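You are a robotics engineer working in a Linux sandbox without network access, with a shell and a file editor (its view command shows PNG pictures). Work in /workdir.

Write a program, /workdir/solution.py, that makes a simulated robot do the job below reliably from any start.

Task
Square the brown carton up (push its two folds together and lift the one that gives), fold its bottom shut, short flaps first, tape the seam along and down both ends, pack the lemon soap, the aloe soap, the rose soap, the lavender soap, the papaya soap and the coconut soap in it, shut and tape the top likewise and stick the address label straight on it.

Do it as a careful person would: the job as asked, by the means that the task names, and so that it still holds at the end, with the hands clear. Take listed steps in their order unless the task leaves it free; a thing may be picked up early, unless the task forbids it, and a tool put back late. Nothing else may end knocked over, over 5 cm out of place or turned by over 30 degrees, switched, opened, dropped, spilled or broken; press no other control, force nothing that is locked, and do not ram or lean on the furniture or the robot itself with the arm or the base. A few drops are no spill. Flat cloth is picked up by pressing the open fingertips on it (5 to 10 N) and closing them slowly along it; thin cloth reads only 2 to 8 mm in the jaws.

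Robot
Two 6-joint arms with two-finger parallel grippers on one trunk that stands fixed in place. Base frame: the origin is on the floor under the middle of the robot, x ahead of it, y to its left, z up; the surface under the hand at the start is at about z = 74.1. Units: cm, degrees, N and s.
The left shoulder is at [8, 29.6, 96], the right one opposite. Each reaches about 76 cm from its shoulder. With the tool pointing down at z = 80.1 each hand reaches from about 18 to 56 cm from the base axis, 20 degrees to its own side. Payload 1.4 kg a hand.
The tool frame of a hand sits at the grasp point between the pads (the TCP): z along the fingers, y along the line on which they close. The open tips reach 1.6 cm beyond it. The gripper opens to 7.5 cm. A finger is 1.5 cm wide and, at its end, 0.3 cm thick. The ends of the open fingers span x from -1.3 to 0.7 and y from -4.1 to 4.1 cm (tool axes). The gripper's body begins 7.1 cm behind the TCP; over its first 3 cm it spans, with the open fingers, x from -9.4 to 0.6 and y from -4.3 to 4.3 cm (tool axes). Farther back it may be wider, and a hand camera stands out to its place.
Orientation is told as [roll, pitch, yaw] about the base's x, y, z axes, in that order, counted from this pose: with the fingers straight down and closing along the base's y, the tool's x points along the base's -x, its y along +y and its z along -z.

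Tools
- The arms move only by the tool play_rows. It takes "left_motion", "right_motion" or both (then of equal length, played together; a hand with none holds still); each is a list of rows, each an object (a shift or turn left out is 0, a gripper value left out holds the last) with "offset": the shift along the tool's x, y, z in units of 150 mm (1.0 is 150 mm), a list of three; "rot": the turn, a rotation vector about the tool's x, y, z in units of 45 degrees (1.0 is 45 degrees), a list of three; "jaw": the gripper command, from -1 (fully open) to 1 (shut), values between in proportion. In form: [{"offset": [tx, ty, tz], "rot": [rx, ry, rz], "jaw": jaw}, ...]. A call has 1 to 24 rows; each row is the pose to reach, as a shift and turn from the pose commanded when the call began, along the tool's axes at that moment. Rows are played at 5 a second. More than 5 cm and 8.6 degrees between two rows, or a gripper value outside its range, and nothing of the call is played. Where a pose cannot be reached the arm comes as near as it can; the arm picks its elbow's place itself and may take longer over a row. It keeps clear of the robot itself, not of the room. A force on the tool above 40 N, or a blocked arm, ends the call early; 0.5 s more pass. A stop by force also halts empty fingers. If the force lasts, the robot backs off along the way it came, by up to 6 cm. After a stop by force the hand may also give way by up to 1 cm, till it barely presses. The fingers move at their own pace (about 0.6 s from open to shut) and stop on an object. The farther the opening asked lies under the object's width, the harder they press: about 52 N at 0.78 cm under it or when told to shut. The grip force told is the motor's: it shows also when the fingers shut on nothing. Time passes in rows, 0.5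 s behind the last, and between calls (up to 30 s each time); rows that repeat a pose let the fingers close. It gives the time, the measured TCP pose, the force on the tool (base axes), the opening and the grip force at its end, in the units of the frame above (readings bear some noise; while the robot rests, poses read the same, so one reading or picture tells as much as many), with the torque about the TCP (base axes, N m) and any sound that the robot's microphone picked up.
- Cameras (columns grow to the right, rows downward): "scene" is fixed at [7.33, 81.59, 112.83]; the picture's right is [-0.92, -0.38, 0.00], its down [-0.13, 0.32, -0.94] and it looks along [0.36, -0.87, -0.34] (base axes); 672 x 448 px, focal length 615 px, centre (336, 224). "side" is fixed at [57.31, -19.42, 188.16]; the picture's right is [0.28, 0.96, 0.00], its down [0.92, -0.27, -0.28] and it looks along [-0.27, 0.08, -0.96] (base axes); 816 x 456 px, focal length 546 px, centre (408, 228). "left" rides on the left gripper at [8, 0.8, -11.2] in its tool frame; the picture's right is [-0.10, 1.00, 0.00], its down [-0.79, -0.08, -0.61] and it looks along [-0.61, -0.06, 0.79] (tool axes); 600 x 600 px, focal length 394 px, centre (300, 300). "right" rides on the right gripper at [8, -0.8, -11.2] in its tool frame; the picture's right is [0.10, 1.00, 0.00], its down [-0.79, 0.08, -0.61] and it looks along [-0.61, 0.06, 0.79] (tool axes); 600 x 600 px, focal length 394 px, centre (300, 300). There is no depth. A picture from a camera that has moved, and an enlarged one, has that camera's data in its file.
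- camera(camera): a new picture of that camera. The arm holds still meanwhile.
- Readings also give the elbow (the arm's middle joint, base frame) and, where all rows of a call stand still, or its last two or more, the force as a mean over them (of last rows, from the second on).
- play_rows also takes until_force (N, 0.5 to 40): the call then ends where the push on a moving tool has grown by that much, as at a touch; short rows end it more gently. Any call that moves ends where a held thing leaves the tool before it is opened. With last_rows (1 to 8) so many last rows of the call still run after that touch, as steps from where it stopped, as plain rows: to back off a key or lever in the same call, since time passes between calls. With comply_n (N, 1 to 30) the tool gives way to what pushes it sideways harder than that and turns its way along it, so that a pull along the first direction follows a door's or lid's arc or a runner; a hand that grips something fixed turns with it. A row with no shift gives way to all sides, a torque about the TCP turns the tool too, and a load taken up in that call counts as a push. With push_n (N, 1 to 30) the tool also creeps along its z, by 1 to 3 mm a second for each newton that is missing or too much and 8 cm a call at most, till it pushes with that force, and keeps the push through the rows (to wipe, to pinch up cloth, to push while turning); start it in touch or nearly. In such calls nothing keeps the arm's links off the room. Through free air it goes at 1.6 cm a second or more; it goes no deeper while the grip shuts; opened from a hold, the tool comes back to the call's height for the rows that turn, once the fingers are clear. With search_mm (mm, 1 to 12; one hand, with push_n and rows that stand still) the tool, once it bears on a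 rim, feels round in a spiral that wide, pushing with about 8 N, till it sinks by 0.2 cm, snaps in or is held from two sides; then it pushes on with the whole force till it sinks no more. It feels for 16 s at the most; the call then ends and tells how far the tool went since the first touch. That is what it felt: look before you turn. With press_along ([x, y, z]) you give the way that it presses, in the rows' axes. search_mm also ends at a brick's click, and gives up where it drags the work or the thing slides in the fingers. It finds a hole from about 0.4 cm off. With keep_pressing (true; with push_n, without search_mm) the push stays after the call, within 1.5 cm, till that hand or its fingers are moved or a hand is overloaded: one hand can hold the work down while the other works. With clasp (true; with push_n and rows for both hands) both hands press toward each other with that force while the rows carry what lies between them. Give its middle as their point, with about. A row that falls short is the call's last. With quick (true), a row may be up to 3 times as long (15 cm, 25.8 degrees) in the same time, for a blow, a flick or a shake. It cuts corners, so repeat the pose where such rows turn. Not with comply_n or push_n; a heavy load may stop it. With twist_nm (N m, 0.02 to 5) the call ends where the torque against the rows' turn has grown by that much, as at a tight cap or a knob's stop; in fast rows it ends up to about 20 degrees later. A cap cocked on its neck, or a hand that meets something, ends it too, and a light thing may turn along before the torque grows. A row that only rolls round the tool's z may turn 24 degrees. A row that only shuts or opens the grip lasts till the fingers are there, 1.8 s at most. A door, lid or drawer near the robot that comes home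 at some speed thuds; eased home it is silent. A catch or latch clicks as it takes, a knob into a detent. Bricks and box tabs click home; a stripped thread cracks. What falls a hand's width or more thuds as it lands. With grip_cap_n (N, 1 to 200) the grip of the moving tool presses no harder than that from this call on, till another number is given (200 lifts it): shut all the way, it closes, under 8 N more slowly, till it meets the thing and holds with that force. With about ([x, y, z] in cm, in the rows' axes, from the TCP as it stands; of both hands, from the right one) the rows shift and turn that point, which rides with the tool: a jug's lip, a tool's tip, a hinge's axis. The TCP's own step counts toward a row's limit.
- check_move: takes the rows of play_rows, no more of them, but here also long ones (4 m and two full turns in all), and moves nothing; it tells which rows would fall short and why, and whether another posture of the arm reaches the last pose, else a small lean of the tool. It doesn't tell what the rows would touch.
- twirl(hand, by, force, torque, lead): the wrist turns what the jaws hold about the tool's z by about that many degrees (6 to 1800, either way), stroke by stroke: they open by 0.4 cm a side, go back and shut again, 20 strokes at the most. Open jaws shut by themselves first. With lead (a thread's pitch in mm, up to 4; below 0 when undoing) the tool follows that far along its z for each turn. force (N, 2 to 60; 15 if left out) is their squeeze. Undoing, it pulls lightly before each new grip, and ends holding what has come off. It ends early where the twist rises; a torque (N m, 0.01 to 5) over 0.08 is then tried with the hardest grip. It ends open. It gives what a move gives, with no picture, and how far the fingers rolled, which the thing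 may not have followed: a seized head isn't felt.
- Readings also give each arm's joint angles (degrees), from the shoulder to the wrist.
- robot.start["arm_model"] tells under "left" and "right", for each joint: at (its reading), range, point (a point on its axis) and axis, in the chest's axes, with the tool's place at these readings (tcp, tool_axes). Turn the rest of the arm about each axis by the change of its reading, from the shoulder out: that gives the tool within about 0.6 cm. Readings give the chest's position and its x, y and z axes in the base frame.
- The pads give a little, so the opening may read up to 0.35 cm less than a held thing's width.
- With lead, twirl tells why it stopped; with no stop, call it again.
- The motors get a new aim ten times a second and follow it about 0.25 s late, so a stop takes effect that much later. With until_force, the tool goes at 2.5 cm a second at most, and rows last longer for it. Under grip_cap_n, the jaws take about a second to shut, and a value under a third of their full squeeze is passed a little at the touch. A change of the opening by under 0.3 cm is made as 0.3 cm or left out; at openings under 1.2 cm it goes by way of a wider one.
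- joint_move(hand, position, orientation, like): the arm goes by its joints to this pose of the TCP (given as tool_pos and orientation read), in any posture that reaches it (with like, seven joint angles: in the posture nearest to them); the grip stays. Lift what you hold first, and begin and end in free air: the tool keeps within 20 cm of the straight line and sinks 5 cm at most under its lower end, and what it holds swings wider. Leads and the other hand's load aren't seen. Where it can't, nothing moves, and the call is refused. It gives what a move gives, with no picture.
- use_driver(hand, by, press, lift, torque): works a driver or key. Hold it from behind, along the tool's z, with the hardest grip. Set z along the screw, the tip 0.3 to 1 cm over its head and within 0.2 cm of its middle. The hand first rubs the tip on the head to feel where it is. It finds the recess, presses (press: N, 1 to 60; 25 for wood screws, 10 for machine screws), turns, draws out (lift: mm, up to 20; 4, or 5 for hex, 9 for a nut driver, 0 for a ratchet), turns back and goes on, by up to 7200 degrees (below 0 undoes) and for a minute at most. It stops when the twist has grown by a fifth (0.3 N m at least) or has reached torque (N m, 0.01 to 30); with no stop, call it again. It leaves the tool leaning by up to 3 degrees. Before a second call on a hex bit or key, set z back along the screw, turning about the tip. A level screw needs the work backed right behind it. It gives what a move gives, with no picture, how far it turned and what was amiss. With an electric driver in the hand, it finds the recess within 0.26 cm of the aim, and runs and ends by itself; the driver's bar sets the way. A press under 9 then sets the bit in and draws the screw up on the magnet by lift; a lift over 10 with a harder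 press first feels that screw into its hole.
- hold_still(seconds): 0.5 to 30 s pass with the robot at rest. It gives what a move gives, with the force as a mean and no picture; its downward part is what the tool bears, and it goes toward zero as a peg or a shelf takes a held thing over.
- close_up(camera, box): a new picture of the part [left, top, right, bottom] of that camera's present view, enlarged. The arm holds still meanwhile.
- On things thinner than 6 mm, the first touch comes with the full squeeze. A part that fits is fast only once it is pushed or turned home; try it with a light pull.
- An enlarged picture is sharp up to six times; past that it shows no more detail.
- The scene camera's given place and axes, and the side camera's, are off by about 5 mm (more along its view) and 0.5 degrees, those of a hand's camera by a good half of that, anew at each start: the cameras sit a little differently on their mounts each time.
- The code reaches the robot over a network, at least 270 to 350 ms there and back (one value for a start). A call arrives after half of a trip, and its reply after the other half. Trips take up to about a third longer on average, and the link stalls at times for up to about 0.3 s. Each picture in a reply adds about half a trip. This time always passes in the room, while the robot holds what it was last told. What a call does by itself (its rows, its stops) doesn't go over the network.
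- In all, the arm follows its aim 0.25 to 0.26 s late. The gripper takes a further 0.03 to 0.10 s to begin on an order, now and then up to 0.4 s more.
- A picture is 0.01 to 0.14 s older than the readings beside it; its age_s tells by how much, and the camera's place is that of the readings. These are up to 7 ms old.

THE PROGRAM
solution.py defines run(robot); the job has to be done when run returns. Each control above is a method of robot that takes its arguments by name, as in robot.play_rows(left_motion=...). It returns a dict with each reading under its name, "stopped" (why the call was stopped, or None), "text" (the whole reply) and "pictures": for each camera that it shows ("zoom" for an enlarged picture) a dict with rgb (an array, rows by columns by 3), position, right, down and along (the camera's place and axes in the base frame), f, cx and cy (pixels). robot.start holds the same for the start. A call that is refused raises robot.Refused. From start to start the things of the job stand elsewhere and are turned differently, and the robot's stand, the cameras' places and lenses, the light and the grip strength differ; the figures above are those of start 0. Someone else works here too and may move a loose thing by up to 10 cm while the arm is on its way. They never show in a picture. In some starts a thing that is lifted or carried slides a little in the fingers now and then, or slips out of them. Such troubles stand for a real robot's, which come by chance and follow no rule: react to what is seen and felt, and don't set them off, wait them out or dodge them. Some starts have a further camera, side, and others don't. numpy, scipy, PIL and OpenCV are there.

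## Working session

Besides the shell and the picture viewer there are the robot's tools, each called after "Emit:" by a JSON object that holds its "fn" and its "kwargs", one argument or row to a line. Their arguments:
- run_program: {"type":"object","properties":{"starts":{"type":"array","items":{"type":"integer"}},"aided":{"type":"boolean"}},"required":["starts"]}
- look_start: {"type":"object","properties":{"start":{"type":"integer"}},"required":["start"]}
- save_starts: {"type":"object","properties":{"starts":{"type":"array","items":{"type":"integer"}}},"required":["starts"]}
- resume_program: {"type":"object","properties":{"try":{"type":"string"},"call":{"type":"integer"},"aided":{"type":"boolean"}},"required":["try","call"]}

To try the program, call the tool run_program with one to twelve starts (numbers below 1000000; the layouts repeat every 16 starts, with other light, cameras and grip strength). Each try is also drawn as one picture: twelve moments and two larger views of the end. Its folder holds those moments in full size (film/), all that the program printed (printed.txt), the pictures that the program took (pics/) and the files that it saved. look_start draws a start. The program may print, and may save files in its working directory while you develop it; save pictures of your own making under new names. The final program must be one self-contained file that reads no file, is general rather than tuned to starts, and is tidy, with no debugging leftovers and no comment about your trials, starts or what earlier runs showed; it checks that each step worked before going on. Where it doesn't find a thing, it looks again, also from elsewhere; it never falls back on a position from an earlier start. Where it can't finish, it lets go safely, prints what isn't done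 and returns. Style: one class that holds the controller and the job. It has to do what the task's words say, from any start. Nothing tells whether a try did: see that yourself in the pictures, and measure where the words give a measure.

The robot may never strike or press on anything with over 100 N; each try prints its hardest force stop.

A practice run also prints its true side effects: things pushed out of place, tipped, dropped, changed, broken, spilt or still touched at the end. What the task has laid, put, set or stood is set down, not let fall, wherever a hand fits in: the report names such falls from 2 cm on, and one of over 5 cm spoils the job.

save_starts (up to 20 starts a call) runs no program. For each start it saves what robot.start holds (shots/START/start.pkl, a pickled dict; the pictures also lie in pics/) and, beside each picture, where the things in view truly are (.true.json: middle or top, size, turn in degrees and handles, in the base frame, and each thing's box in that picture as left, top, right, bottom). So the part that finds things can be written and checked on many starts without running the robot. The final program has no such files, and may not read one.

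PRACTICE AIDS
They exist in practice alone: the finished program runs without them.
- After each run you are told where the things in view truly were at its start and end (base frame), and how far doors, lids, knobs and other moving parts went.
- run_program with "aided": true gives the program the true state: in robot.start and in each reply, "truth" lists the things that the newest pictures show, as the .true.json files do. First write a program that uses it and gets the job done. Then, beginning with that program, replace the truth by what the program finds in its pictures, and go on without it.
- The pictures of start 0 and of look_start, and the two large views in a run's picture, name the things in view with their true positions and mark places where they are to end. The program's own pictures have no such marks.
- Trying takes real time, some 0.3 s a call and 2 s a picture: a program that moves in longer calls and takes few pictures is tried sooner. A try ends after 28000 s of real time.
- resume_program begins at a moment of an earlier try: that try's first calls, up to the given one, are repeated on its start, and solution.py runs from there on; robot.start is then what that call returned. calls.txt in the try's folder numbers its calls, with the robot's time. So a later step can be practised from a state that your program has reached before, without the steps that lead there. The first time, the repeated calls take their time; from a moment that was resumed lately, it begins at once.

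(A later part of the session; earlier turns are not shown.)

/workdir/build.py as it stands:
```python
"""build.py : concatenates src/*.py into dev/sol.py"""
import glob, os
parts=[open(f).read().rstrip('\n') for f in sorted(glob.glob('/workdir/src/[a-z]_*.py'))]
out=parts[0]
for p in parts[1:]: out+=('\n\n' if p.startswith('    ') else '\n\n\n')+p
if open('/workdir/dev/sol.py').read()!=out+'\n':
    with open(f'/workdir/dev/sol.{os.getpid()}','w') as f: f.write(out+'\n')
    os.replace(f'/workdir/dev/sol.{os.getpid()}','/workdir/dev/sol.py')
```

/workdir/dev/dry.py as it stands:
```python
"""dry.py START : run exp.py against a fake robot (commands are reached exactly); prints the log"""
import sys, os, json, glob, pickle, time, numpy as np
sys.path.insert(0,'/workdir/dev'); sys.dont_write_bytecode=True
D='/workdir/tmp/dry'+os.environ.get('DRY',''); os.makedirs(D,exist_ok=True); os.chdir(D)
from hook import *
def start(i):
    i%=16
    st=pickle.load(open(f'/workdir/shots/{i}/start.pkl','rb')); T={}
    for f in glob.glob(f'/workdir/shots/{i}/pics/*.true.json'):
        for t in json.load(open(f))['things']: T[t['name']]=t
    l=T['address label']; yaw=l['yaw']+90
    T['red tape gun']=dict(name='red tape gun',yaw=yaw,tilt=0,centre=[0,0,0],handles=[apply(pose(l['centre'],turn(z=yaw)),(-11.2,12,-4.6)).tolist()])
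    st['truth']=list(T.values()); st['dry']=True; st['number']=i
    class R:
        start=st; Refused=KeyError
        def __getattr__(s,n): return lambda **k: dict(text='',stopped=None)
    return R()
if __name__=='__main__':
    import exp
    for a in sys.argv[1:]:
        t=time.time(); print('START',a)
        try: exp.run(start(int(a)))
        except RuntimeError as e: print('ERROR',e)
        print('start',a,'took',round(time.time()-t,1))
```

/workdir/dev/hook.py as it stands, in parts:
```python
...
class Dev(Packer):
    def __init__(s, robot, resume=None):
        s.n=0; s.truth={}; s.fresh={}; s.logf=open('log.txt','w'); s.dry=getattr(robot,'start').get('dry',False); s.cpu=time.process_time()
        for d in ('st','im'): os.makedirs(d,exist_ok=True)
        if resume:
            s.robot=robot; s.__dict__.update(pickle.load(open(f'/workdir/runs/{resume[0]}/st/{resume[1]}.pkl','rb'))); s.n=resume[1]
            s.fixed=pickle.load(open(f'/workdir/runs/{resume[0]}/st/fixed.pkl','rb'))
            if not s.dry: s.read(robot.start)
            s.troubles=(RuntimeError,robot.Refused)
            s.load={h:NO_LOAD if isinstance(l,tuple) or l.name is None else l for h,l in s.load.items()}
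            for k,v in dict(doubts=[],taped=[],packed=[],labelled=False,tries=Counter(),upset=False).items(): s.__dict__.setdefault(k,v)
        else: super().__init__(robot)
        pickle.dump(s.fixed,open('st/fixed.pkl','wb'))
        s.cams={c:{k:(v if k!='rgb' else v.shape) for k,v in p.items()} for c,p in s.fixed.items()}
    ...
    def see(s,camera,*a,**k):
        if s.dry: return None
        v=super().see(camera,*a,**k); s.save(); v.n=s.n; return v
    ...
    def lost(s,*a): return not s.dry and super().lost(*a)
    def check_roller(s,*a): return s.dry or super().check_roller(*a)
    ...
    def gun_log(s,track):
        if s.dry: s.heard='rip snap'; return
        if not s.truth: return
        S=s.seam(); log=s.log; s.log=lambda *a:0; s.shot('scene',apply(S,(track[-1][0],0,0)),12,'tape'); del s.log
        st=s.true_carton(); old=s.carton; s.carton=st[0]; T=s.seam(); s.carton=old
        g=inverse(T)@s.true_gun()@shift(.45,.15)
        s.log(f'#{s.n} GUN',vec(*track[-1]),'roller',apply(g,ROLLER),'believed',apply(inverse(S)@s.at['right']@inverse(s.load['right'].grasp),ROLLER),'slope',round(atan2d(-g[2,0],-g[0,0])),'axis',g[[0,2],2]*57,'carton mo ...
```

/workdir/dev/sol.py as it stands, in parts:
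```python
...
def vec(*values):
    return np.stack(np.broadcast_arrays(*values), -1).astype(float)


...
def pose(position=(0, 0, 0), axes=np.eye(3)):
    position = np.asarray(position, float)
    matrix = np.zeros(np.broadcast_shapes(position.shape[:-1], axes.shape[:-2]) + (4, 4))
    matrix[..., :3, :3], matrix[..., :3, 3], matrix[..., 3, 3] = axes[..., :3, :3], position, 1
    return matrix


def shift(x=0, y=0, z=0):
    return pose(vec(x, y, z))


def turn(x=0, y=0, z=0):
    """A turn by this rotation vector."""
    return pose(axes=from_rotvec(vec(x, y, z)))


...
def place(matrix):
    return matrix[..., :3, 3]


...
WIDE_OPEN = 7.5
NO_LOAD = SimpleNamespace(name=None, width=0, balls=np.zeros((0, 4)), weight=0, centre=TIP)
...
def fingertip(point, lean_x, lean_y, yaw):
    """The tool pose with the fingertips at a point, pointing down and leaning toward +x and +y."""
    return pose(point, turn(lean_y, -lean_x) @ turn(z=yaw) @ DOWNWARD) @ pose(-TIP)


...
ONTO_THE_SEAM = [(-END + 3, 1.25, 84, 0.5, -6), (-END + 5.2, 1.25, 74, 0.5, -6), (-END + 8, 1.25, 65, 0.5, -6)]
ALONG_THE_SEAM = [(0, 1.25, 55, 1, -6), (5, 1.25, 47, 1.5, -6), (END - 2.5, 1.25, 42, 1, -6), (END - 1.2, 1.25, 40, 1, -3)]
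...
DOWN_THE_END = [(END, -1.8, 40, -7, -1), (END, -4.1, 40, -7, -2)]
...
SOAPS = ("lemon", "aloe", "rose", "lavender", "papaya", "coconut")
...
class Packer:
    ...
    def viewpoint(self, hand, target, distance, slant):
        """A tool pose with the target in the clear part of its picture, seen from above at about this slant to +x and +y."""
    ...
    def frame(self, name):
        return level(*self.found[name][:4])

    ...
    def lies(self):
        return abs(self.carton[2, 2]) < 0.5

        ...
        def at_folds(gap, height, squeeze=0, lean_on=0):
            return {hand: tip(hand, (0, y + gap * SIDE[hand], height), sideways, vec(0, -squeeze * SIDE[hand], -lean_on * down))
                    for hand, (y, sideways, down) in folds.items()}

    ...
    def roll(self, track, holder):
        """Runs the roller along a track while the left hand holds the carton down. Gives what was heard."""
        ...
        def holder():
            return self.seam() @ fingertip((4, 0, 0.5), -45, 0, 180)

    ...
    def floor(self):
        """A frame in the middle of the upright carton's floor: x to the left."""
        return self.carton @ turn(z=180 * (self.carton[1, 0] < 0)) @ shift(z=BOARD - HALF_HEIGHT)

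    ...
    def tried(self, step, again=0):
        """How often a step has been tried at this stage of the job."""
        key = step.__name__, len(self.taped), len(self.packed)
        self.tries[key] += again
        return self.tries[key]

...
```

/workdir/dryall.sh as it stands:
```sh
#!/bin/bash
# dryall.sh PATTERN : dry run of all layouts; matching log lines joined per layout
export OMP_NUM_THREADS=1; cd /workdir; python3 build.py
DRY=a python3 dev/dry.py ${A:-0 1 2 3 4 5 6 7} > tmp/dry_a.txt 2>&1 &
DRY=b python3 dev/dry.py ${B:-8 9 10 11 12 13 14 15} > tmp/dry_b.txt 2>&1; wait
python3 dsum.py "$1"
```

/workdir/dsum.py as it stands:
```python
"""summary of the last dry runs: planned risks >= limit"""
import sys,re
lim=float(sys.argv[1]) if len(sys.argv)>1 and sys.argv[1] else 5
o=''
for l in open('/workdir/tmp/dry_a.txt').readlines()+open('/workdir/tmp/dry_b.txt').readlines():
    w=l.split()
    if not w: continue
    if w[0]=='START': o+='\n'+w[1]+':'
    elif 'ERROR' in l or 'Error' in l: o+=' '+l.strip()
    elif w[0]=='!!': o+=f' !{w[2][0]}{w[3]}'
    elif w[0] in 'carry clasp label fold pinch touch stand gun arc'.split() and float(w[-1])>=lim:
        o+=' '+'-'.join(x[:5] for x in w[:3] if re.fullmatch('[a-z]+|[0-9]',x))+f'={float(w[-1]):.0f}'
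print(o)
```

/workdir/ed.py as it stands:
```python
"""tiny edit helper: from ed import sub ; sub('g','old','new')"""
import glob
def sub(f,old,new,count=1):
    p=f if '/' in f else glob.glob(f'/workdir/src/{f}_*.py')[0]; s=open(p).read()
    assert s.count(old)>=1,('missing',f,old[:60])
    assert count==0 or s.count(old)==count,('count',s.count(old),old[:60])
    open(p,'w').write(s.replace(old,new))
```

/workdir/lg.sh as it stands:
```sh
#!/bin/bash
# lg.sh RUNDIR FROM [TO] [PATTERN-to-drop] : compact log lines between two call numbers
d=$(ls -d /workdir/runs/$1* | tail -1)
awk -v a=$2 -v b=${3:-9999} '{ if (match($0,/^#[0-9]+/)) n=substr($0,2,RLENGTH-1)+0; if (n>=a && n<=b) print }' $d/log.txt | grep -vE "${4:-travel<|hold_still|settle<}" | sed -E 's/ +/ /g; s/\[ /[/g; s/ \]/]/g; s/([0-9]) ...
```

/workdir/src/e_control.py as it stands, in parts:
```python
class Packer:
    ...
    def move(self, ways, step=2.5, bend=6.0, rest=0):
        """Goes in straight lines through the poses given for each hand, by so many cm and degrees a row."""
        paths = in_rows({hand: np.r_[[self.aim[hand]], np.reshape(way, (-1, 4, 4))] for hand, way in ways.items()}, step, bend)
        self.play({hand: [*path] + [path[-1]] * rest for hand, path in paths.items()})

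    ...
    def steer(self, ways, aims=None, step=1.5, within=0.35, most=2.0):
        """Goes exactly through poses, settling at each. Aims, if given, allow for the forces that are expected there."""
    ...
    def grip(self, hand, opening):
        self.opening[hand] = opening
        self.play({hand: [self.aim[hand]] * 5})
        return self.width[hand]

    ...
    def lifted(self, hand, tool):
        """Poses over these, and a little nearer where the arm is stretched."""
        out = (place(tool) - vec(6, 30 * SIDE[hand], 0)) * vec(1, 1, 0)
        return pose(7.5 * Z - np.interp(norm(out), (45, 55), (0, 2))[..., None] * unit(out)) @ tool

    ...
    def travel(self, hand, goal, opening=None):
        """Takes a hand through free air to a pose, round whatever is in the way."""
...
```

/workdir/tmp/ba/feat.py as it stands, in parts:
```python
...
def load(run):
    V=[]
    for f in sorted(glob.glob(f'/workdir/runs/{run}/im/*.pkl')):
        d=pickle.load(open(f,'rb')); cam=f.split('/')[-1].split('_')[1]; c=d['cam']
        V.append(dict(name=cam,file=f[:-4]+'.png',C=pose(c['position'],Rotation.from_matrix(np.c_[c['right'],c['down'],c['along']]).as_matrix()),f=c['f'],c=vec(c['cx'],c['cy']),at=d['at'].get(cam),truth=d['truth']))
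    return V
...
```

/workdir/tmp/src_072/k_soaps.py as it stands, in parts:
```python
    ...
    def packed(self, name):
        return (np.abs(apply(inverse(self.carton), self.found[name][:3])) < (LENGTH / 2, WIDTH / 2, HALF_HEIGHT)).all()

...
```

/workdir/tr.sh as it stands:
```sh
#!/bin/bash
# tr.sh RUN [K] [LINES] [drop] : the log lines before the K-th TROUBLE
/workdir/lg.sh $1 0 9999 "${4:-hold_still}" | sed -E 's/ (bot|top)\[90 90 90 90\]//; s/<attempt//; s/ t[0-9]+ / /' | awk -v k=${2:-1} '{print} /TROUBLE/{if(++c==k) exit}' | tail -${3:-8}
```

```bash
cd /workdir && cat src/f_look.py; sed -n 80,112p src/c_things.py
```

```text
    # Looking

    def see(self, camera, target=None, radius=22):
        """A new view. That of a fixed camera is enlarged round the target."""
        if camera in SIDE:
            return self.view(camera, self.call("camera", camera=camera)["pictures"][camera])
        whole = self.view(camera, self.fixed[camera])
        size = vec(*whole.rgb.shape[1::-1])
        half = size * min(0.5, whole.f * radius / norm(target - place(whole.frame)) / size[1])
        middle = np.clip(project(whole, target), half, size - half)
        box = np.r_[middle - half, middle + half].astype(int).tolist()
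        return self.view(camera, self.call("close_up", camera=camera, box=box)["pictures"]["zoom"])

    def view(self, camera, picture):
        view = SimpleNamespace(camera=camera, rgb=np.ascontiguousarray(picture["rgb"], np.uint8), f=picture["f"],
                               centre=vec(picture["cx"], picture["cy"]) - 0.5, told=told_frame(picture),
                               tool=self.reading.get(camera), cast=1.0, maps={})
        view.frame, hulls = true_frame(view, self.errors[camera]), []
        if camera in SIDE:
            grey_gripper = view.rgb[470:590, 220:380].mean((0, 1))
            view.cast = (grey_gripper / grey_gripper.mean())**0.3
            hulls = [apply(self.at[camera], points) for points in gripper_hulls(self.width[camera])]
        balls = np.concatenate([np.c_[self.balls(hand)[:2]] + vec(0, 0, 0, 0.8) for hand in SIDE if hand != camera])
        view.free = free_range(view, ROBOT_BLOCKS, balls, hulls)
        return view

    def viewpoint(self, hand, target, distance, slant):
        """A tool pose with the target in the clear part of its picture, seen from above at about this slant to +x and +y."""
        camera = pose(axes=np.c_[-Y, -X, -Z]) @ turn(x=-19) @ inverse(self.mount[hand])
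        blocks = self.room() + self.panels() + [self.top()]

        def tool(slant_x, slant_y, spin, far):
            return pose(target) @ turn(-slant_y, slant_x) @ turn(z=outward(hand, target) + spin) @ shift(z=far) @ camera

        def cost(*values):
            amiss = (vec(*values)[:, 0] - vec(*slant, 0, distance)) / vec(20, 20, 80, distance / 5)
            return self.risk(hand, tool(*values), blocks, clear=4) + (amiss**2).sum(-1)

        return tool(*search(cost, [(-60, 60), (-60, 60), (-110, 110), (0.7 * distance, 1.6 * distance)])[0])

    def survey(self):
        """Looks the table over from many postures. That also shows how far the readings are off."""
        low = min(place(tool)[2] for tool in self.at.values())
        self.furniture["unseen"] = [block(pose(), (0, 150), (-150, 150), (0, min(88, low - 6))),
                                    block(pose(), (46, 150), (-45, 45), (0, 104))]
        views = []
        self.travel("left", self.rest("left"), 0)
        for hand in ("right", "left"):
            for tool in arm_chain(hand, SURVEY_POSTURES)[0]:
                self.travel(hand, tool, 0)
                views.append(self.see(hand))
        views += [self.see(camera, vec(*target)) for camera in self.fixed for target in ((45, 25, 76), (58, -8, 82), (42, -42, 76))]
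        self.errors, _, support = adjust(views)
        if min(support[hand] for hand in SIDE) < 200:
            raise RuntimeError("the cameras show too little to go by")
        self.fixed = {camera: picture for camera, picture in self.fixed.items() if support[camera] > 25}
        for hand in SIDE:
            self.at[hand], self.aim[hand] = true_tool(hand, np.array([self.reading[hand], self.command[hand]]), self.errors[hand])
        self.log(support)
        return [view for view in views if view.camera in (*SIDE, *self.fixed)]

    def find_things(self, views):
        self.carton = lying(shift(40, 0, self.table), self.shear)
        if not self.fit_carton(best_views(views, place(self.carton), 24), (20, 22, 3, 30, 0, 0)):
            self.look_at_carton(spans=(20, 22, 3, 45, 0, 0))
        self.table = place(self.ground())[2]
        x, y, z = *place(self.carton)[:2], self.table
        self.seek("leaflet", views, (x + 24, y, z, 0), (14, 25, 0.3, 45))
        self.seek("table edge", views, (x - 20, y, z, 0), (9, 0, 0, 15))
        self.seek("label", views, (44, y - 42, z + 8.5, 0), (20, 22, 1, 35))
        self.seek("gun", views, (32, y - 30, z + 3.9, 0), (20, 22, 0.5, 45))
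        label = self.frame("label")
        self.seek("tool board", views, (*apply(label, (-1.5, 6.8, 0))[:2], z + 1.2, heading(label), 32, 26.5), (5, 5, 0, 20, 2, 2))
        for name in SOAPS:
            self.seek(name, views, (50, y + 38, z + 4.2, 0, 4.85), (32, 28, 0.6, 100, 0.6))
        middle = np.median([self.found[name][:2] for name in SOAPS], 0)
        self.seek("soap board", views, (*middle, z + 1.2, 0, 21, 30), (6, 6, 0, 100, 3, 4))
        del self.furniture["unseen"]

    def frame(self, name):
        return level(*self.found[name][:4])

    def note(self, name, values):
        self.found[name] = np.array(values, float)
        self.furniture[name] = BULK.get(name, MODELS[name][0])(self.frame(name), *values[4:])

    def seek(self, name, views, guess, spans):
        """Finds a thing within spans of a guess of its x, y, z, yaw and sizes; if need be, in new views from elsewhere."""
        shape, marks = MODELS[name]
        target, spans = vec(*guess[:3]), np.array(spans, float)
        hand = "left" if target[1] > place(self.carton)[1] - 15 else "right"
        for slant in ((-10, 0), (-30, 25), (-30, -25), None):
            if views:
                chosen = [hidden_by(view, self.panels()) for view in best_views(views, target, max(spans[:2]))]
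                values, quality = fit(chosen, lambda *at: shape(level(*at[:4]), *at[4:]), marks, guess, spans)
                self.sought(name, values, quality, views)
                if quality > (0.72 if name in (*SOAPS, "gun", "label") else 0.6):
                    return self.note(name, values)
            if slant is None:
                raise RuntimeError(f"the {name} can't be found")
            self.travel(hand, self.viewpoint(hand, target, 36, slant))
            views, spans[:2] = views + [self.see(hand)], spans[:2] + 3

    def check_thing(self, name, hand, limit=1.5):
        """Makes sure, from where a hand is, that a thing still lies where it was, and notes more exactly where."""
        before, tool, sizes = self.frame(name), self.aim[hand], [0.1] * (len(self.found[name]) - 4)
        self.seek(name, [self.see(hand)], self.found[name], (12, 12, 0.1, 45, *sizes))
        if np.dot(apart(before, self.frame(name)), (1, 0.1)) > limit or self.aim[hand] is not tool:
            raise RuntimeError(f"the {name} has moved")

    def ground(self):
        """The frame on the table under the front wall of the carton while it lies."""
        return self.carton @ inverse(lying(pose(), self.shear))

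    def lies(self):
        return abs(self.carton[2, 2]) < 0.5

    def upper(self):
        """The end of the standing carton that is up."""
        return TOP if self.carton[2, 2] > 0.5 else BOTTOM

    def fit_carton(self, views, spans):
        """Fits the carton's x, y, z, yaw, shear and upper flaps anew, within spans. Tells whether the views bear it out."""
        def state(carton, x, y, z, yaw, shear, *angles):
            flaps, shear = self.flaps.tolist(), np.maximum(shear, 2)
            flaps[self.upper()] = angles or flaps[self.upper()]
            sheared = wall_frame(FRONT, self.shear) @ inverse(wall_frame(FRONT, shear)) if carton[2, 1] > 0.5 else pose()
            return level(x, y, z, yaw) @ pose(axes=carton) @ sheared, shear, flaps

        angles, fits = self.flaps[self.upper()] if spans[5] else (), []
        for carton in (self.carton, *self.doubts):
            values, quality = fit(views, lambda *at: list(carton_blocks(*state(carton, *at)).values()), carton_marks(),
                                  (*place(carton), 0, self.shear, *angles), np.r_[spans[:5], [spans[5]] * len(angles)])
            fits.append((quality, state(carton, *values)))
        quality, (carton, shear, flaps) = max(fits, key=lambda pair: pair[0])
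        if quality > 0.6:
            self.carton, self.doubts, self.shear, self.flaps = carton, [], shear, np.array(flaps)
        self.fitted(views, quality)
        return quality > 0.6

    def look_at_carton(self, hands=("right", "left"), spans=None):
        """Sees how the carton and its flaps stand, with these hands' cameras and the fixed ones; if need be, again from elsewhere."""
        shearing = 0 if self.taped else 10 if self.flaps.max() > 60 else 40
        bending = 0 if self.lies() or self.upper() in self.taped else 60
        target, spans = self.bulk_middle(self.carton), spans or (12, 12, 0, 30, shearing, bending)
        for slant in ((-15, 40), (-35, 25), (0, 25)):
            for hand in hands:
                self.travel(hand, self.viewpoint(hand, target, 40, vec(*slant) * vec(1, SIDE[hand])))
            if self.fit_carton([self.see(camera, target) for camera in (*hands, *self.fixed)], spans):
                return
            spans = np.multiply(spans, 1.4)
        raise RuntimeError("the carton can't be made out")

    def check_carton(self, hands, limit=1.5):
        """Makes sure, from where these hands are, that the carton is still where they are about to touch it."""
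        before, target = self.carton, self.bulk_middle(self.carton)
        found = self.fit_carton([self.see(camera, target) for camera in (*hands, *self.fixed)], (12, 12, 0, 30, 0, 0))
        if not found or np.dot(apart(before, self.carton), (1, 0.15)) > limit:
            raise RuntimeError("the carton has moved")

    def corners(self, carton):
        signs = vec(*np.meshgrid((-1, 1), (-1, 1), (-1, 1))).reshape(8, 3)
        return np.concatenate([apply(middle, signs * half) for middle, half in carton_blocks(carton, self.shear, self.flaps).values()])

    def bulk_middle(self, carton):
        corners = self.corners(carton)
        return (corners.min(0) + corners.max(0)) / 2

    def on_table(self, centre, axes):
        """The pose in which the carton, turned so, touches the table with its bulk over a point."""
        turned = pose(axes=axes)
        return pose((*(centre[:2] - self.bulk_middle(turned)[:2]), self.table - self.corners(turned)[:, 2].min()), axes)

def gun_blocks(gun):
    return [block(gun, (-6, 7), (-1.1, 1.1), (-3, 1.6)), block(gun, (7, 24.5), (-4.5, 8), (-3, 3))]


# The frames of the other things lie in their upper faces, that of the leaflet at its foot.

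SOAPS = ("lemon", "aloe", "rose", "lavender", "papaya", "coconut")
SOAP_BALLS, SOAP_WEIGHT = np.array([[-1.8, 0, -1.5, 2.8], [1.8, 0, -1.5, 2.8]]), 1.0
LABEL_HALF = vec(5.7, 3.8, 0.05)
HANGING_LABEL = np.array([[-1, 0, -1.7, 4], [2.5, 0, -3.7, 4.5]])


def label_grip(along, up, pitch, aside):
    """The tool's pose, in the label's frame, as it holds the label's near end, and moved on from there."""
    return shift(along + 1.5 - LABEL_HALF[0], 0, up) @ turn(y=90 + pitch) @ turn(z=90) @ turn(y=-aside) @ pose(-TIP)


def soap_shape(top, width):
    return [(top @ shift(z=-0.31 * width), np.multiply.outer(width, (0.772, 0.5, 0.31)))]


def board_shape(top, length, width):
    return [(top @ shift(z=-0.6), vec(length, width, 1.2) / 2)]


def label_shape(label):
    return [(label @ shift(z=-LABEL_HALF[2]), LABEL_HALF)]


def leaflet_shape(foot):
    return [block(foot @ turn(y=-60), (0, 30.1), (-21, 21), (-0.2, 0))]
```

```bash
cd /workdir && sed -n 120,295p src/d_sight.py
```

```text
        weighted = slopes.T / (pixels + miss**2 / pixels)**2
        values -= np.linalg.solve(weighted @ slopes + np.diag(sizes**-2), weighted @ miss + values / sizes**2)
    for view, frame in zip(views, frames):
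        view.frame = frame
    a, start, b, other_start = sights(frames, frames)
    across = np.cross(a, b)
    depth = (np.cross(other_start - start, b) * across).sum(-1) / (norm(across)**2 + 1e-12)
    good = (np.abs(miss) < 0.8) & (depth > 10) & (depth < 250 * norm(across))
    names = np.array([view.camera for view in views])
    support = {camera: (names[np.r_[first[good], second[good]]] == camera).sum() for camera in cameras}
    return dict(zip(cameras, values[:18 * len(cameras)].reshape(-1, 18))), (start + depth[:, None] * a)[good], support


# Finding things. A shape is a list of blocks. Its marks are points in a block's own measure, -1 to 1 each way:
# (block, point, axis, weight) on an edge that runs along that axis, or (block, point, colour, weight) on a face.

COLOURS = {  # hue, saturation and brightness, each from and to
    "lemon": (40, 72, 30, 110, 55, 110), "aloe": (80, 150, 18, 110, 35, 110), "rose": (-48, 6, 12, 50, 55, 110),
    "lavender": (238, 297, 11, 110, 42, 110), "papaya": (18, 42, 42, 110, 58, 110), "coconut": (-99, 399, -9, 19, 60, 110),
    "paper": (-99, 399, -9, 21, 58, 110), "red": (-16, 14, 42, 110, 30, 110), "tape": (19, 40, 53, 110, 20, 110),
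    "dark": (-99, 399, -9, 30, -9, 46), "card": (18, 48, 20, 110, 12, 110)}


def colour_map(view, colour):
    """From 0 to 1, how well each pixel has this colour."""
    if colour not in view.maps:
        hue, saturation, value = cv2.split(cv2.cvtColor(
            (cv2.GaussianBlur(view.rgb, (0, 0), 1) / view.cast / 255).astype(np.float32), cv2.COLOR_RGB2HSV))
        channels = (hue + 60) % 360 - 60, 100 * saturation, 100 * np.minimum(value, 1)
        view.maps[colour] = np.prod([np.clip(0.5 + np.minimum(channel - low, high - channel) / 8, 0, 1) for channel, (low, high)
                                     in zip(channels, np.reshape(COLOURS[colour], (3, 2)))], 0).astype(np.float16)
    return view.maps[colour]


def edge_map(view):
    """For each of twelve directions, the distance in half pixels to the nearest straight edge that runs so."""
    if "edges" not in view.maps:
        light, *tints = cv2.split(cv2.cvtColor(view.rgb.astype(np.float32) / 255, cv2.COLOR_RGB2Lab))
        channels = [light * 2.55] + [128 + 3 * (cv2.GaussianBlur(tint, (0, 0), 1) - 10) for tint in tints]
        detector = cv2.createLineSegmentDetector(scale=0.7, quant=0.8)
        found = [detector.detect(np.clip(channel, 0, 255).astype(np.uint8))[0] for channel in channels]
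        lines = np.concatenate([np.zeros((0, 2, 2))] + [part.reshape(-1, 2, 2) for part in found if part is not None])
        runs = lines[:, 1] - lines[:, 0]
        layers = []
        for direction in range(0, 180, 15):
            chosen = (np.abs(wrap(atan2d(runs[:, 1], runs[:, 0]) - direction, 180)) < 13) & (norm(runs) > 14)
            drawing = cv2.polylines(np.ones(light.shape, np.uint8), list(np.rint(lines[chosen]).astype(np.int32)), False, 0)
            layers.append(np.minimum(2 * np.minimum(cv2.distanceTransform(drawing, cv2.DIST_L2, 3), 200), 255).astype(np.uint8))
        view.maps["edges"] = np.stack(layers, -1)
    return view.maps["edges"]


def best_views(views, centre, reach, count=7):
    """The views of hand cameras that together show a level square best, and those of the fixed cameras."""
    points = centre + vec(*np.meshgrid(*[np.linspace(-reach, reach, 7)] * 2), 0).reshape(-1, 3)
    cover = np.array([(pick(view.free, project(view, points)) > norm(points - place(view.frame)))
                      * unit(place(view.frame) - points)[:, 2] * (view.camera in SIDE) for view in views])
    chosen, need = [view for view in views if view.camera not in SIDE], np.ones(len(points))
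    for _ in range(min(count, len(views) - len(chosen))):
        index = np.argmax(cover @ need)
        chosen.append(views[index])
        need, cover[index] = need * (1 - 0.6 * cover[index]), -1
    return chosen


def line_marks(index, start, end, count, weight=1.0, colour=None):
    """Marks spread along a line: an edge, or a stripe of a colour."""
    kind = colour or int(np.argmax(np.abs(np.subtract(end, start))))
    return [(index, mix(vec(*start), vec(*end), (step + 0.5) / count), kind, weight) for step in range(count)]


def agreement(views, blocks, marks, blur):
    """For a stack of shapes and each mark: in how many views it can be seen, and in how many it is borne out."""
    index, spots, kinds, _ = map(list, zip(*marks))
    frames = np.stack(np.broadcast_arrays(*[middle @ pose(axes=half[..., None] * np.eye(3)) for middle, half in blocks]), -3)
    points = apply(frames[..., index, :, :], np.array(spots))
    edges = [number for number, kind in enumerate(kinds) if kind not in COLOURS]
    runs = unit(np.swapaxes(frames, -1, -2)[..., :3][..., [index[n] for n in edges], [kinds[n] for n in edges], :])
    seen, borne = 0.0, 0.0
    for view in views:
        eye, pixels = place(view.frame), project(view, points)
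        distance = norm(points - eye)
        shown = (pick(view.free, pixels) > distance).astype(float)
        if not shown.any():
            continue
        shown *= first_hit(eye, points, blocks) > 1
        proof = np.zeros(shown.shape)
        for colour in COLOURS.keys() & set(kinds):
            chosen = [kind == colour for kind in kinds]
            proof[..., chosen] = pick(colour_map(view, colour), pixels[..., chosen, :])
        if edges:
            size = distance[..., edges] / view.f
            run = project(view, points[..., edges, :] + 0.1 * runs) - pixels[..., edges, :]
            layer = np.rint(atan2d(run[..., 1], run[..., 0]) / 15).astype(int) % 12
            proof[..., edges] = 1 / (1 + (pick(edge_map(view), pixels[..., edges, :], layer) / 2 / (blur / size + 0.5))**2)
            shown[..., edges] *= np.minimum(10 * norm(run) * size, 1)
        seen, borne = seen + shown, borne + shown * proof
    return seen + np.zeros(points.shape[:-1]), borne + np.zeros(points.shape[:-1])


def fit(views, shape, marks, guess, spans):
    """The values, within spans of a guess, for which a shape agrees best with the views, and the share of it borne out.

    The first four values are x, y, z and yaw.
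    """
    guess = np.array(guess, float)
    low, high, tries = guess - spans, guess + spans, int(np.clip(spans[0] * spans[1] * spans[3] / 3, 600, 20000))
    weights = np.array([mark[3] for mark in marks])

    def scores(trials, blur):
        parts = np.array_split(trials.reshape(-1, len(low)), 1 + trials.size // len(low) * len(marks) // 60000)
        seen, borne = np.concatenate([np.array(agreement(views, shape(*part.T), marks, blur)) @ weights for part in parts], 1)
        merit = (borne - 0.3 * seen) / (seen + weights.sum())
        return merit.reshape(trials.shape[:-1]) - (((trials - guess) / (high - low + 1e-9))**2).sum(-1) / 200

    trials = mix(guess, RANDOM.uniform(low, high, (tries, len(low))), np.linspace(0, 3, tries)[:, None])
    best = trials[np.argsort(-scores(trials, 1.2))]
    for blur, keep in zip(np.geomspace(1.2, 0.15, 26), np.geomspace(16, 1, 26).astype(int)):
        parents = best[:keep, None]
        size = (len(parents), 160 // keep, len(low))
        steps = RANDOM.normal(size=size) * (high - low) * blur / 12 * RANDOM.lognormal(0, 1, size[:2])[..., None]
        trials = parents + steps * (RANDOM.random(size) < 0.5)
        trials = np.clip(np.where(RANDOM.random(size) < 0.3 / len(low), RANDOM.uniform(low, high, size), trials), low, high)
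        trials[:, 0] = parents[:, 0]
        rated = scores(trials, blur)
        best = trials[np.arange(len(trials)), rated.argmax(1)][np.argsort(-rated.max(1))]
    seen, borne = agreement(views, shape(*best[0]), marks, 0.3)
    return best[0], borne @ weights / max(seen @ weights, 0.3 * weights.sum())


def carton_marks():
    marks = []
    for index, name in enumerate(carton_blocks(pose(), 90, np.zeros((2, 4)))):
        for side in (-1, 1):
            marks += line_marks(index, (-1, side, 0), (1, side, 0), 2, 0.5, "card")
            if name in range(4):
                marks += line_marks(index, (side, -1, -1), (side, -1, 1), 3, 0.7)
                marks += line_marks(index, (-1, -1, side), (1, -1, side), 4, 0.7)
            else:
                marks += line_marks(index, (-1, side, 1), (1, side, 1), 4, 0.8)
                marks += [(index, vec(side, face, up), 2, 0.6) for face, up in ((1, -0.7), (-1, -0.2), (1, 0.3), (-1, 0.8))]
    return marks


def rim_marks(index, along, across, weight=1.0):
    """The four edges of a block's upper face."""
    return [mark for side in (-1, 1) for mark in line_marks(index, (-1, side, 1), (1, side, 1), along, weight)
            + line_marks(index, (side, -1, 1), (side, 1, 1), across, weight)]


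def soap_marks(name):
    marks = rim_marks(0, 4, 3)
    for side in (-1, 1):
        marks += line_marks(0, (0.48 * side, -1, 1), (0.48 * side, 1, 1), 3, 0.2 if name == "coconut" else 1)
        marks += line_marks(0, (0.75 * side, -1, 1), (0.75 * side, 1, 1), 3, 2, name)
        marks += line_marks(0, (0.39 * side, -1, 1), (0.39 * side, 1, 1), 3, 0.7, "paper")
    return marks


def paper_marks():
    return rim_marks(0, 6, 5) + [mark for side in (-0.93, 0.93) for mark in line_marks(0, (-1, side, 1), (1, side, 1), 5, 1, "paper")]


def gun_marks():
    marks = rim_marks(0, 5, 1, 0.6) + line_marks(2, (0, -0.5, 1), (0, 0.5, 1), 2, 1, "dark")
    for side in (-0.6, 0.6):
        marks += line_marks(0, (-1, side, 1), (1, side, 1), 6, 1, "red")
    for radius, colour in ((0.4, "red"), (0.83, "red"), (1.08, "tape"), (1.33, "tape")):
        marks += [(1, vec(radius * cosd(angle), radius * sind(angle), 1), colour, 0.6) for angle in range(0, 360, 45)]
    return marks


MODELS = {"label": (label_shape, paper_marks()), "leaflet": (leaflet_shape, paper_marks()), "gun": (gun_shape, gun_marks()),
          "soap board": (board_shape, rim_marks(0, 8, 8)), "tool board": (board_shape, rim_marks(0, 8, 8)),
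          "table edge": (table_shape, line_marks(0, (-1, -1, 1), (-1, 1, 1), 30)),
          **{name: (soap_shape, soap_marks(name)) for name in SOAPS}}
```

```bash
cd /workdir && CUT=170 ./tr.sh 083_start61 1 7; CUT=170 ./lg.sh 083_start61 616 645 'travel<|hold_still|carry|FIT' | sed -E 's/ t[0-9]+ / /' | head -24; CUT=170 ./lg.sh 083_start62 700 704 'hold_still|carry |FIT' | sed -E 's/ t[0-9]+ / /'
```

```text
#63 travel<open_tube |R [40.3 -23.6 86] e[-0.5 -0.6 0.4] F[0 0 0] w0.0 
#67 FIT q0.85 C[40.8 -2.6 74.8] u92 z[0 57.3 0] sh2 err[0 0 0] 0.2 sh0
#68 open_tube |L [39.8 19 78.3] e[0.3 0.2 0.4] F[0 1 0] w0.0 |R [41.1 -23.2 78.7] e[0.2 -0.1 0.6] F[0 0 0] w0.0 
#69 open_tube |L [39.1 19.2 75.7] e[0.6 -0.3 1.7] F[-2 2 8] w0.0 |R [41 -23.2 75.9] e[0.3 -0.1 0.9] F[-2 0 4] w0.0 
#70 open_tube |L [39.1 19 75.7] e[0.8 2.1 1.1] F[-2 10 13] w0.0 |R [40.9 -21.3 76] e[0 -1.7 0.6] F[0 -3 4] w0.0 
#71 open_tube |L [39.2 18.1 75.8] e[0.8 1.3 1.2] F[-1 3 4] w0.0 |R [40.5 -20.8 76] e[-0.4 -1.2 0.7] F[0 0 0] w0.0 stopped in row 14 (left hand): the force on
#71 TROUBLE stopped in row 14 (left hand): the force on the tool passed its limit at 40 N (the readings are from after the stop); the commanded pose is now the measured o
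#616 STEP pack papaya
#619 SEEK papaya [29.7 47.4 78.2 -82.4 4.5] q1.00 err[0.1 0.3 -0.1] -0.4
#620 steer<pick_up |L [30.4 44.7 81.7] e[0.3 -0.1 0.5] F[0 0 1] w6.5 
#621 settle<steer |L [30.1 44.7 81.2] e[0.3 -0.1 0.4] F[0 -1 0] w6.5 
#622 steer<pick_up |L [30.2 44.7 79.6] e[0.3 0 0.5] F[-1 0 0] w6.5 
#623 pick_up<take_soap |L [30.2 44.8 78.2] e[0.4 0 0.4] F[-1 0 0] w6.5 
#624 grip<pick_up |L [30.1 44.7 78] e[0.3 0 0.3] F[0 0 0] w0.0 
#624 TROUBLE the fingers missed the papaya
#624 STEP recover
#625 withdraw<free_hand |R [27.9 -31.9 106.8] e[-0.1 0.1 -0.3] F[-1 1 -1] w0.0 
#626 withdraw<free_hand |L [30.1 44.2 85.5] e[-0.3 -0.3 -0.4] F[-1 0 0] w0.0 
#632 STEP pack papaya
#635 SEEK papaya [29.9 37.9 78.1 -81.9 4.5] q1.00 err[0 0.3 -0.2] -0.9
#635 TROUBLE the papaya has moved
#635 STEP recover
#636 withdraw<free_hand |R [28 -31.8 106.7] e[-0.1 0 -0.1] F[-2 1 -1] w0.0 
#637 withdraw<free_hand |L [29.3 43.7 93] e[-0.2 -0.2 -0.7] F[0 -1 -1] w6.5 
#643 STEP pack papaya
#700 pack<attempt |L [35.2 1.5 99.6] e[-0.1 0.1 -0.5] F[1 -1 0] w5.2 
#700 TROUBLE something holds the hand up
#700 STEP recover
#701 withdraw<free_hand |R [27.9 -31.8 106.9] e[0 0 -0.2] F[-1 0 0] w0.0 
#702 withdraw<free_hand |L [33.7 2.9 106.4] e[0 0 -0.5] F[-1 1 -3] w5.2 
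#703 travel<carry_to |L [54.9 28.1 89.9] e[21.2 25.2 -17] F[0 0 0] w0.0 stopped in row 19 (left hand): the held thing left the tool; the commanded pose is now the m
#703 TROUBLE stopped in row 19 (left hand): the held thing left the tool; the commanded pose is now the measured one
#703 STEP recover
#704 withdraw<free_hand |R [27.8 -31.8 108.6] e[0 0 -0.4] F[-1 0 -1] w0.0 
```

```bash
cd /workdir && for r in 083_start{60,62,50,51,49} 075_start{40,44,45,46}; do CUT=200 ./lg.sh $r 50 130 | grep -B4 -m1 "shot scene pop" | head -4 | sed -E 's/^#[0-9]+ t[0-9]+ open_tube<attempt//; s/ w0.0//g; s/ e\[[^]]*\]//g; s/\[[0-9.]+ (-?[0-9.]+) [0-9.]+\] F/\1 F/g' | tr '\n' ';'; grep -h "^gave" runs/$r/log.txt | awk '{printf " gave %.1f", $2}'; echo; done
```

```text
 |L 21.2 F[0 -1 8] |R -20.5 F[-2 0 4] ; |L 20.3 F[-1 7 10] |R -18.7 F[-1 -3 2] ; |L 19.8 F[0 25 8] |R -17.8 F[-1 -23 1] ; |R -17.1 F[-1 -23 4] ; gave 5.6
 |L 20.2 F[0 2 6] |R -22 F[0 0 3] ; |L 19.9 F[-1 8 11] |R -19.6 F[-1 -2 2] ; |L 19.2 F[2 28 10] |R -18.1 F[-4 -21 2] ; |R -17.4 F[-2 -20 5] ; gave 5.5
 |L 18 F[-1 1 7] |R -24.3 F[-2 -1 5] ; |L 17.7 F[-2 10 12] |R -22.2 F[-1 -3 3] ; |L 16.3 F[-2 23 6] |R -21.4 F[0 -21 0] ; |R -20.8 F[0 -22 5] ; gave 5.4
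 |L 24.1 F[-1 2 7] |R -17.8 F[0 -1 3] ; |L 23.8 F[0 9 10] |R -14.8 F[-2 -2 2] ; |L 23.1 F[1 25 10] |R -13.9 F[-4 -20 0] ; |R -13.8 F[-2 -21 2] ; gave 5.5
 |L 11.9 F[-3 1 7] |R -30.3 F[-1 0 4] ; |L 11.5 F[-1 10 9] |R -28.4 F[0 -3 3] ; |L 9.5 F[2 22 6] |R -27.5 F[-3 -22 3] ; |R -27 F[-4 -22 5] ; gave 5.9
 |L 17.7 F[-2 2 9] |R -24.8 F[0 -1 2] ; |L 17.4 F[-1 10 14] |R -22.6 F[-2 -2 3] ; |L 15.7 F[-2 23 5] |R -21.8 F[-1 -22 1] ; |R -21.1 F[-4 -23 6] ; gave 5.7
 |L 21.1 F[-1 -1 8] |R -20.5 F[-1 1 5] ; |L 20.2 F[1 6 9] |R -18.9 F[-1 -3 3] ; |L 19.8 F[0 24 4] |R -17.8 F[-3 -22 2] ; |R -17.2 F[-2 -24 5] ; gave 5.5
 |L 19.4 F[-2 3 9] |R -23 F[-1 0 4] ; |L 19.1 F[-2 10 14] |R -21.3 F[-1 -4 3] ; |L 17.4 F[-1 23 7] |R -20.2 F[0 -22 3] ; |R -19.5 F[0 -21 5] ; gave 5.6
 |L 19.9 F[0 1 6] |R -22.3 F[-1 0 2] ; |L 19.7 F[1 9 11] |R -20.1 F[0 -1 0] ; |L 18.2 F[1 25 11] |R -19.1 F[-3 -22 1] ; |R -18.5 F[-4 -22 4] ; gave 5.1
```

```bash
cd /workdir && cat > tmp/e1.py <<'E'
import sys; sys.path.insert(0,'/workdir')
from ed import sub
sub('g','''        self.move(at_folds(0, 0, 4, 1), step=0.8)
''','''        self.move(at_folds(1.4, 0.15))
        self.move(at_folds(0, 0.1, 4), step=0.8)
''')
sub('k','''        way = np.array([*floor @ fingertip(vec(vec(0, 2, -0.6), 0, vec(23, 9.5, 7)), vec(-25, 3, 3), 0, 180), shift(z=3) @ put, put])
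''','''        entry = floor @ fingertip(vec(vec(0, 2, -0.6), 0, vec(23, 9.5, 7)), vec(-25, 3, 3), 0, 180)
        way = np.array([*entry[:2 + (name in SOAPS[:2])], shift(z=3.3) @ put, put])
''')
sub('k','''        try:
            self.steer({"left": way})
            if name in SOAPS[2:4]:
                way[-2:] = pose(place(way[-2:]) - 1.8 * floor[:3, 0], turn(*5 * floor[:3, 1]) @ put)
                self.move({"left": way[-1]}, step=0.6)
            self.load["left"] = NO_LOAD
            self.grip("left", self.width["left"] + 0.9)
            self.packed.append(name)
        finally:
''','''        try:
            with suppress(HeldUp):
                self.steer({"left": way})
                if name in SOAPS[2:4]:
                    way[-2:] = pose(place(way[-2:]) - 1.8 * floor[:3, 0], turn(*5 * floor[:3, 1]) @ put)
                    self.move({"left": way[-1]}, step=0.6)
            if place(self.at["left"])[2] > place(put)[2] + min(2.2 * self.tried(self.pack), 4.4 - 1.4 * (name in SOAPS[4:])):
                raise RuntimeError(f"the {name} soap doesn't go in")
            self.load["left"], self.aim["left"] = NO_LOAD, self.at["left"]
            self.grip("left", self.width["left"] + 0.9)
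            self.packed.append(name)
        finally:
''')
sub('a','from collections import Counter\n','from collections import Counter\nfrom contextlib import suppress\n')
sub('e','''raise RuntimeError("something holds the hand up")''','''raise HeldUp("something holds the hand up")''')
sub('e','''class Packer:
''','''class HeldUp(RuntimeError):
    """A hand doesn't get to where it is steered."""


class Packer:
''')
E
echo
```

```text
(no output)
```

```bash
cd /workdir && cat > tmp/e1.py <<'E'
import sys; sys.path.insert(0,'/workdir')
from ed import sub
sub('g','''        self.move(at_folds(0, 0, 4, 1), step=0.8)
''','''        self.move(at_folds(1.4, 0.15))
        self.move(at_folds(0, 0.1, 4), step=0.8)
''')
sub('k','''        way = np.array([*floor @ fingertip(vec(vec(0, 2, -0.6), 0, vec(23, 9.5, 7)), vec(-25, 3, 3), 0, 180), shift(z=3) @ put, put])
''','''        entry = floor @ fingertip(vec(vec(0, 2, -0.6), 0, vec(23, 9.5, 7)), vec(-25, 3, 3), 0, 180)
        way = np.array([*entry[:2 + (name in SOAPS[:2])], shift(z=3.3) @ put, put])
''')
sub('k','''                self.move({"left": way[-1]}, step=0.6)
            self.load["left"] = NO_LOAD
            self.grip("left", self.width["left"] + 0.9)
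            self.packed.append(name)
        finally:
            self.move({"left": way[(place(way[1:-1])[:, 2] > place(self.at["left"])[2]).sum()::-1]}, step=1.5)
''','''                self.move({"left": way[-1]}, step=0.6)
        except RuntimeError as trouble:
            print(f"pack: {trouble}")
            self.aim["left"] = self.at["left"]
        height = place(self.at["left"])[2]
        if not self.lost("left") and height < place(put)[2] + min(2 * self.tried(self.pack), 3 if name in SOAPS[4:] else 4):
            self.load["left"] = NO_LOAD
            self.grip("left", self.width["left"] + 0.9)
            self.packed.append(name)
        self.move({"left": way[(place(way[1:-1])[:, 2] > height).sum()::-1]}, step=1.5)
        if name not in self.packed:
            raise RuntimeError(f"the {name} soap isn't in its place")
''')
sub('e','''        self.travel(hand, self.lifted(hand, self.frame(name) @ grasp), np.clip(width + 2, 5.5, WIDE_OPEN))
''','''        self.travel(hand, self.lifted(hand, self.frame(name) @ grasp), np.clip(width + 2, 5.5, WIDE_OPEN))
        self.strays.add(name)
''')
sub('e','''        del self.furniture[name]
        self.move({hand: shift(z=2.5)''','''        self.strays.remove(name)
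        del self.furniture[name]
        self.move({hand: shift(z=2.5)''')
sub('e','self.found, self.furniture = {}, {}','self.found, self.furniture, self.strays = {}, {}, set()')
sub('m','''            self.load[hand] = load = NO_LOAD
''','''            self.strays.add(load.name)
            self.load[hand] = load = NO_LOAD
''')
sub('m','''        for name in self.found.keys() - self.furniture.keys() - set(self.packed):
            self.seek(name, [], self.found[name], (18, 18, 3, 180, 0.1)[:len(self.found[name])])
            if (np.abs''','''        for name in sorted(self.strays):
            self.look_for(name)
            self.strays.remove(name)
            if name in SOAPS and (np.abs''')
sub('f','''        hand = "left" if target[1] > place(self.carton)[1] - 15 else "right"
        for slant''','''        hand = self.nearer_hand(target)
        for slant''')
sub('f','''    def seek(self, name''','''    def nearer_hand(self, point):
        return "left" if point[1] > place(self.carton)[1] - 15 else "right"

    def seek(self, name''')
sub('f','''    def check_thing(self''','''    def look_for(self, name):
        """Finds a thing anew that has been moved or has fallen. Views from several sides tell how high it lies."""
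        x, y, _, *others = self.found[name]
        target = vec(x, y, self.table + 6)
        hand, views = self.nearer_hand(target), []
        for slant in ((-25, 25), (-25, -25), (-5, 0)):
            self.travel(hand, self.viewpoint(hand, target, 36, slant), 0)
            views.append(self.see(hand))
        self.seek(name, views, (*target, *others), (18, 18, 3.5, 180, 0.05)[:3 + len(others)])

    def check_thing(self''')
sub('i','''        self.roll(ONTO_THE_SEAM, holder())
        self.check_roller(ONTO_THE_SEAM)
''','''        self.lay_tape(ONTO_THE_SEAM, holder())
''')
sub('i','''        self.roll(ALONG_THE_SEAM, holder)
''','''        self.lay_tape(ALONG_THE_SEAM, holder)
''')
sub('i','''        self.check_roller(DOWN_THE_END)
''','')
sub('i','''        self.gun_log(track)
        return self.heard
''','''        self.gun_log(track)
        self.check_roller(track)
        return self.heard

    def lay_tape(self, track, holder):
        if "snap" in self.roll(track, holder) or "rip" not in self.heard:
            raise RuntimeError("the tape has torn off")
''')
sub('i','track[-1][:2]) > 3.5','track[-1][:2]) > 4')
E
python3 tmp/e1.py; sed -i "s/dict(doubts=\[\],/dict(strays=set(),doubts=[],/; s/if s.dry: s.heard='rip snap'; return/if s.dry: s.heard='rip'+' snap'*(track[0] in CUTS); return/" dev/hook.py
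for r in 083_start{61,51,62,49,50} 075_start40 076_start45; do grep -E "roll<tape" runs/$r/log.txt | sed -E 's/^(#[0-9]+).* w[0-9.]+ /\1/' | head -12| tr '\n' ' '; echo; done; grep -h "GUN" runs/083_start{61,51,62,49,50}/log.txt | python3 -c "
import sys,re,numpy as np
from collections import defaultdict
d=defaultdict(list)
for l in sys.stdin:
    v=[np.array(x.split(),float) for x in re.findall(r'\[([^]]*)\]',l)]
    d[tuple(v[0][:3])].append(np.r_[np.hypot(*(v[2][::2]-v[0][:2])),v[1]-v[2]])
for k,v in d.items(): v=np.array(v); print(np.array(k),len(v),v[:,0].max().round(1),v[:,1:].mean(0).round(1),v[:,1:].std(0).round(1))"
```

```text
#339 ; rip, rip #353 ; rip, rip; rip #360 ; rip, rip, rip; rip, rip #369 ; rip, rip #373  #848 ; rip, rip #864 ; rip, rip; rip #873 ; rip, rip, rip; rip, rip #881 ; rip, rip #885  
#324 ; rip, rip #338 ; rip, rip; rip #345 ; rip, rip, rip; rip, rip #353 ; rip, rip #357  #815 ; rip, rip #829 ; rip, rip; rip #836 ; rip, rip, rip; rip, rip #844 ; rip, rip #848  
#321 ; rip, rip #335 ; rip, rip; rip #342 ; rip, rip, rip; rip #350 ; rip, rip #354  
#327 ; rip, rip #340 ; rip, rip; rip #384 ; rip, rip #399 ; rip, rip; rip #443 ; rip, rip #458 ; rip, rip; rip #501 ; rip, rip #517 ; rip, rip; rip #561 ; rip, rip #576 ; rip, rip, rip #622 ; rip, rip #635 ; rip, rip; rip 
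#305 ; rip, rip #320 ; rip, rip; rip #361 ; rip, rip #376 ; rip, rip; rip #416 ; rip, rip #431 ; rip, rip, rip #471 ; rip, rip #484 ; rip, rip; rip #525 ; rip, rip #538 ; rip, rip; rip #580 ; rip, rip #595 ; rip, rip, rip 
#323 ; rip, rip #326 ; rip, rip; rip #332 ; rip, rip, rip; rip, rip #334  #336  #338 ; rip #342  #961 ; rip, rip #964 ; rip, rip; rip #971 ; rip, rip, rip; rip, rip #973  #975  
#318 ; rip, rip #331 ; rip, rip, rip; rip #340right hand out of reach, approached as far as the arm can: row 1 (row 1: the arm would meet the other arm; short by 0.6 cm and 1.0 degrees) ; rip, rip, rip; rip, rip 
[-14.6  -5.  110. ] 21 0.3 [0.  0.2 0.1] [0.1 0.2 0.2]
[-12.6  -2.5 110. ] 21 1.5 [-0.9  0.1 -0.4] [0.1 0.2 0.2]
[-12.2  -1.  102. ] 42 3.6 [-0.3  0.1 -0.1] [0.4 0.3 0.3]
[-12.1   1.   96. ] 42 1.3 [-0.1  0.1 -0. ] [0.2 0.2 0.2]
[-10.3   1.3  90. ] 42 1.3 [-0. -0. -0.] [0.2 0.2 0.2]
[-4.6  1.2 65. ] 21 0.9 [-0.3  0.   0.2] [0.2 0.2 0.1]
[11.4  1.2 40. ] 5 1.8 [-0.1 -0.1 -0.3] [0.2 0.2 0.2]
[13.2  0.3 40. ] 10 0.8 [-0.2 -0.1 -0.2] [0.2 0.2 0.1]
[13.1 -1.5 40. ] 10 0.4 [-0.1 -0.  -0.3] [0.3 0.2 0.1]
[12.6 -4.1 40. ] 5 0.9 [ 0.5 -0.1 -0.6] [0.2 0.3 0.2]
[13.3 -3.5 60. ] 5 1.7 [ 1.1 -0.1 -0.6] [0.1 0.2 0.1]
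[15.6 -4.  62. ] 5 0.9 [ 0.2 -0.1 -0.5] [0.3 0.3 0.2]
```

```bash
cd /workdir && cat > tmp/e1.py <<'E'
import sys; sys.path.insert(0,'/workdir')
from ed import sub
sub('i','def roll(self, track, holder):','def roll(self, track, holder, within=3.5):')
sub('i','''        self.check_roller(track)
''','''        self.check_roller(track[-1][:2], within)
''')
sub('i','self.roll([point], holder)','self.roll([point], holder, 7)')
sub('i','def check_roller(self, track):','def check_roller(self, goal, within):')
sub('i','track[-1][:2]) > 4','goal) > within')
E
python3 tmp/e1.py; sed -i "s/^/ /;s/^ //" dsum.py; time ./dryall.sh 9 2>&1 | sed -E 's/ carry-(rose|laven)=1?[0-9]\b//g' | cut -c1-330
```

```text
0:
1:
2: touch-left=9 clasp-right=20
3: !a1.0
4: touch-left=9
5:
6: touch-left=9
7:
8: carry-rose=36 carry-laven=32 carry-papay=82 carry-cocon=65
9:
10: fold-right-3=13
11:
12: clasp-right=28 clasp-right=14 clasp-right=18
13: clasp-left=10
14: clasp-right=29
15: touch-left=10
real	7m34.736s
user	12m37.297s
sys	1m24.325s
```

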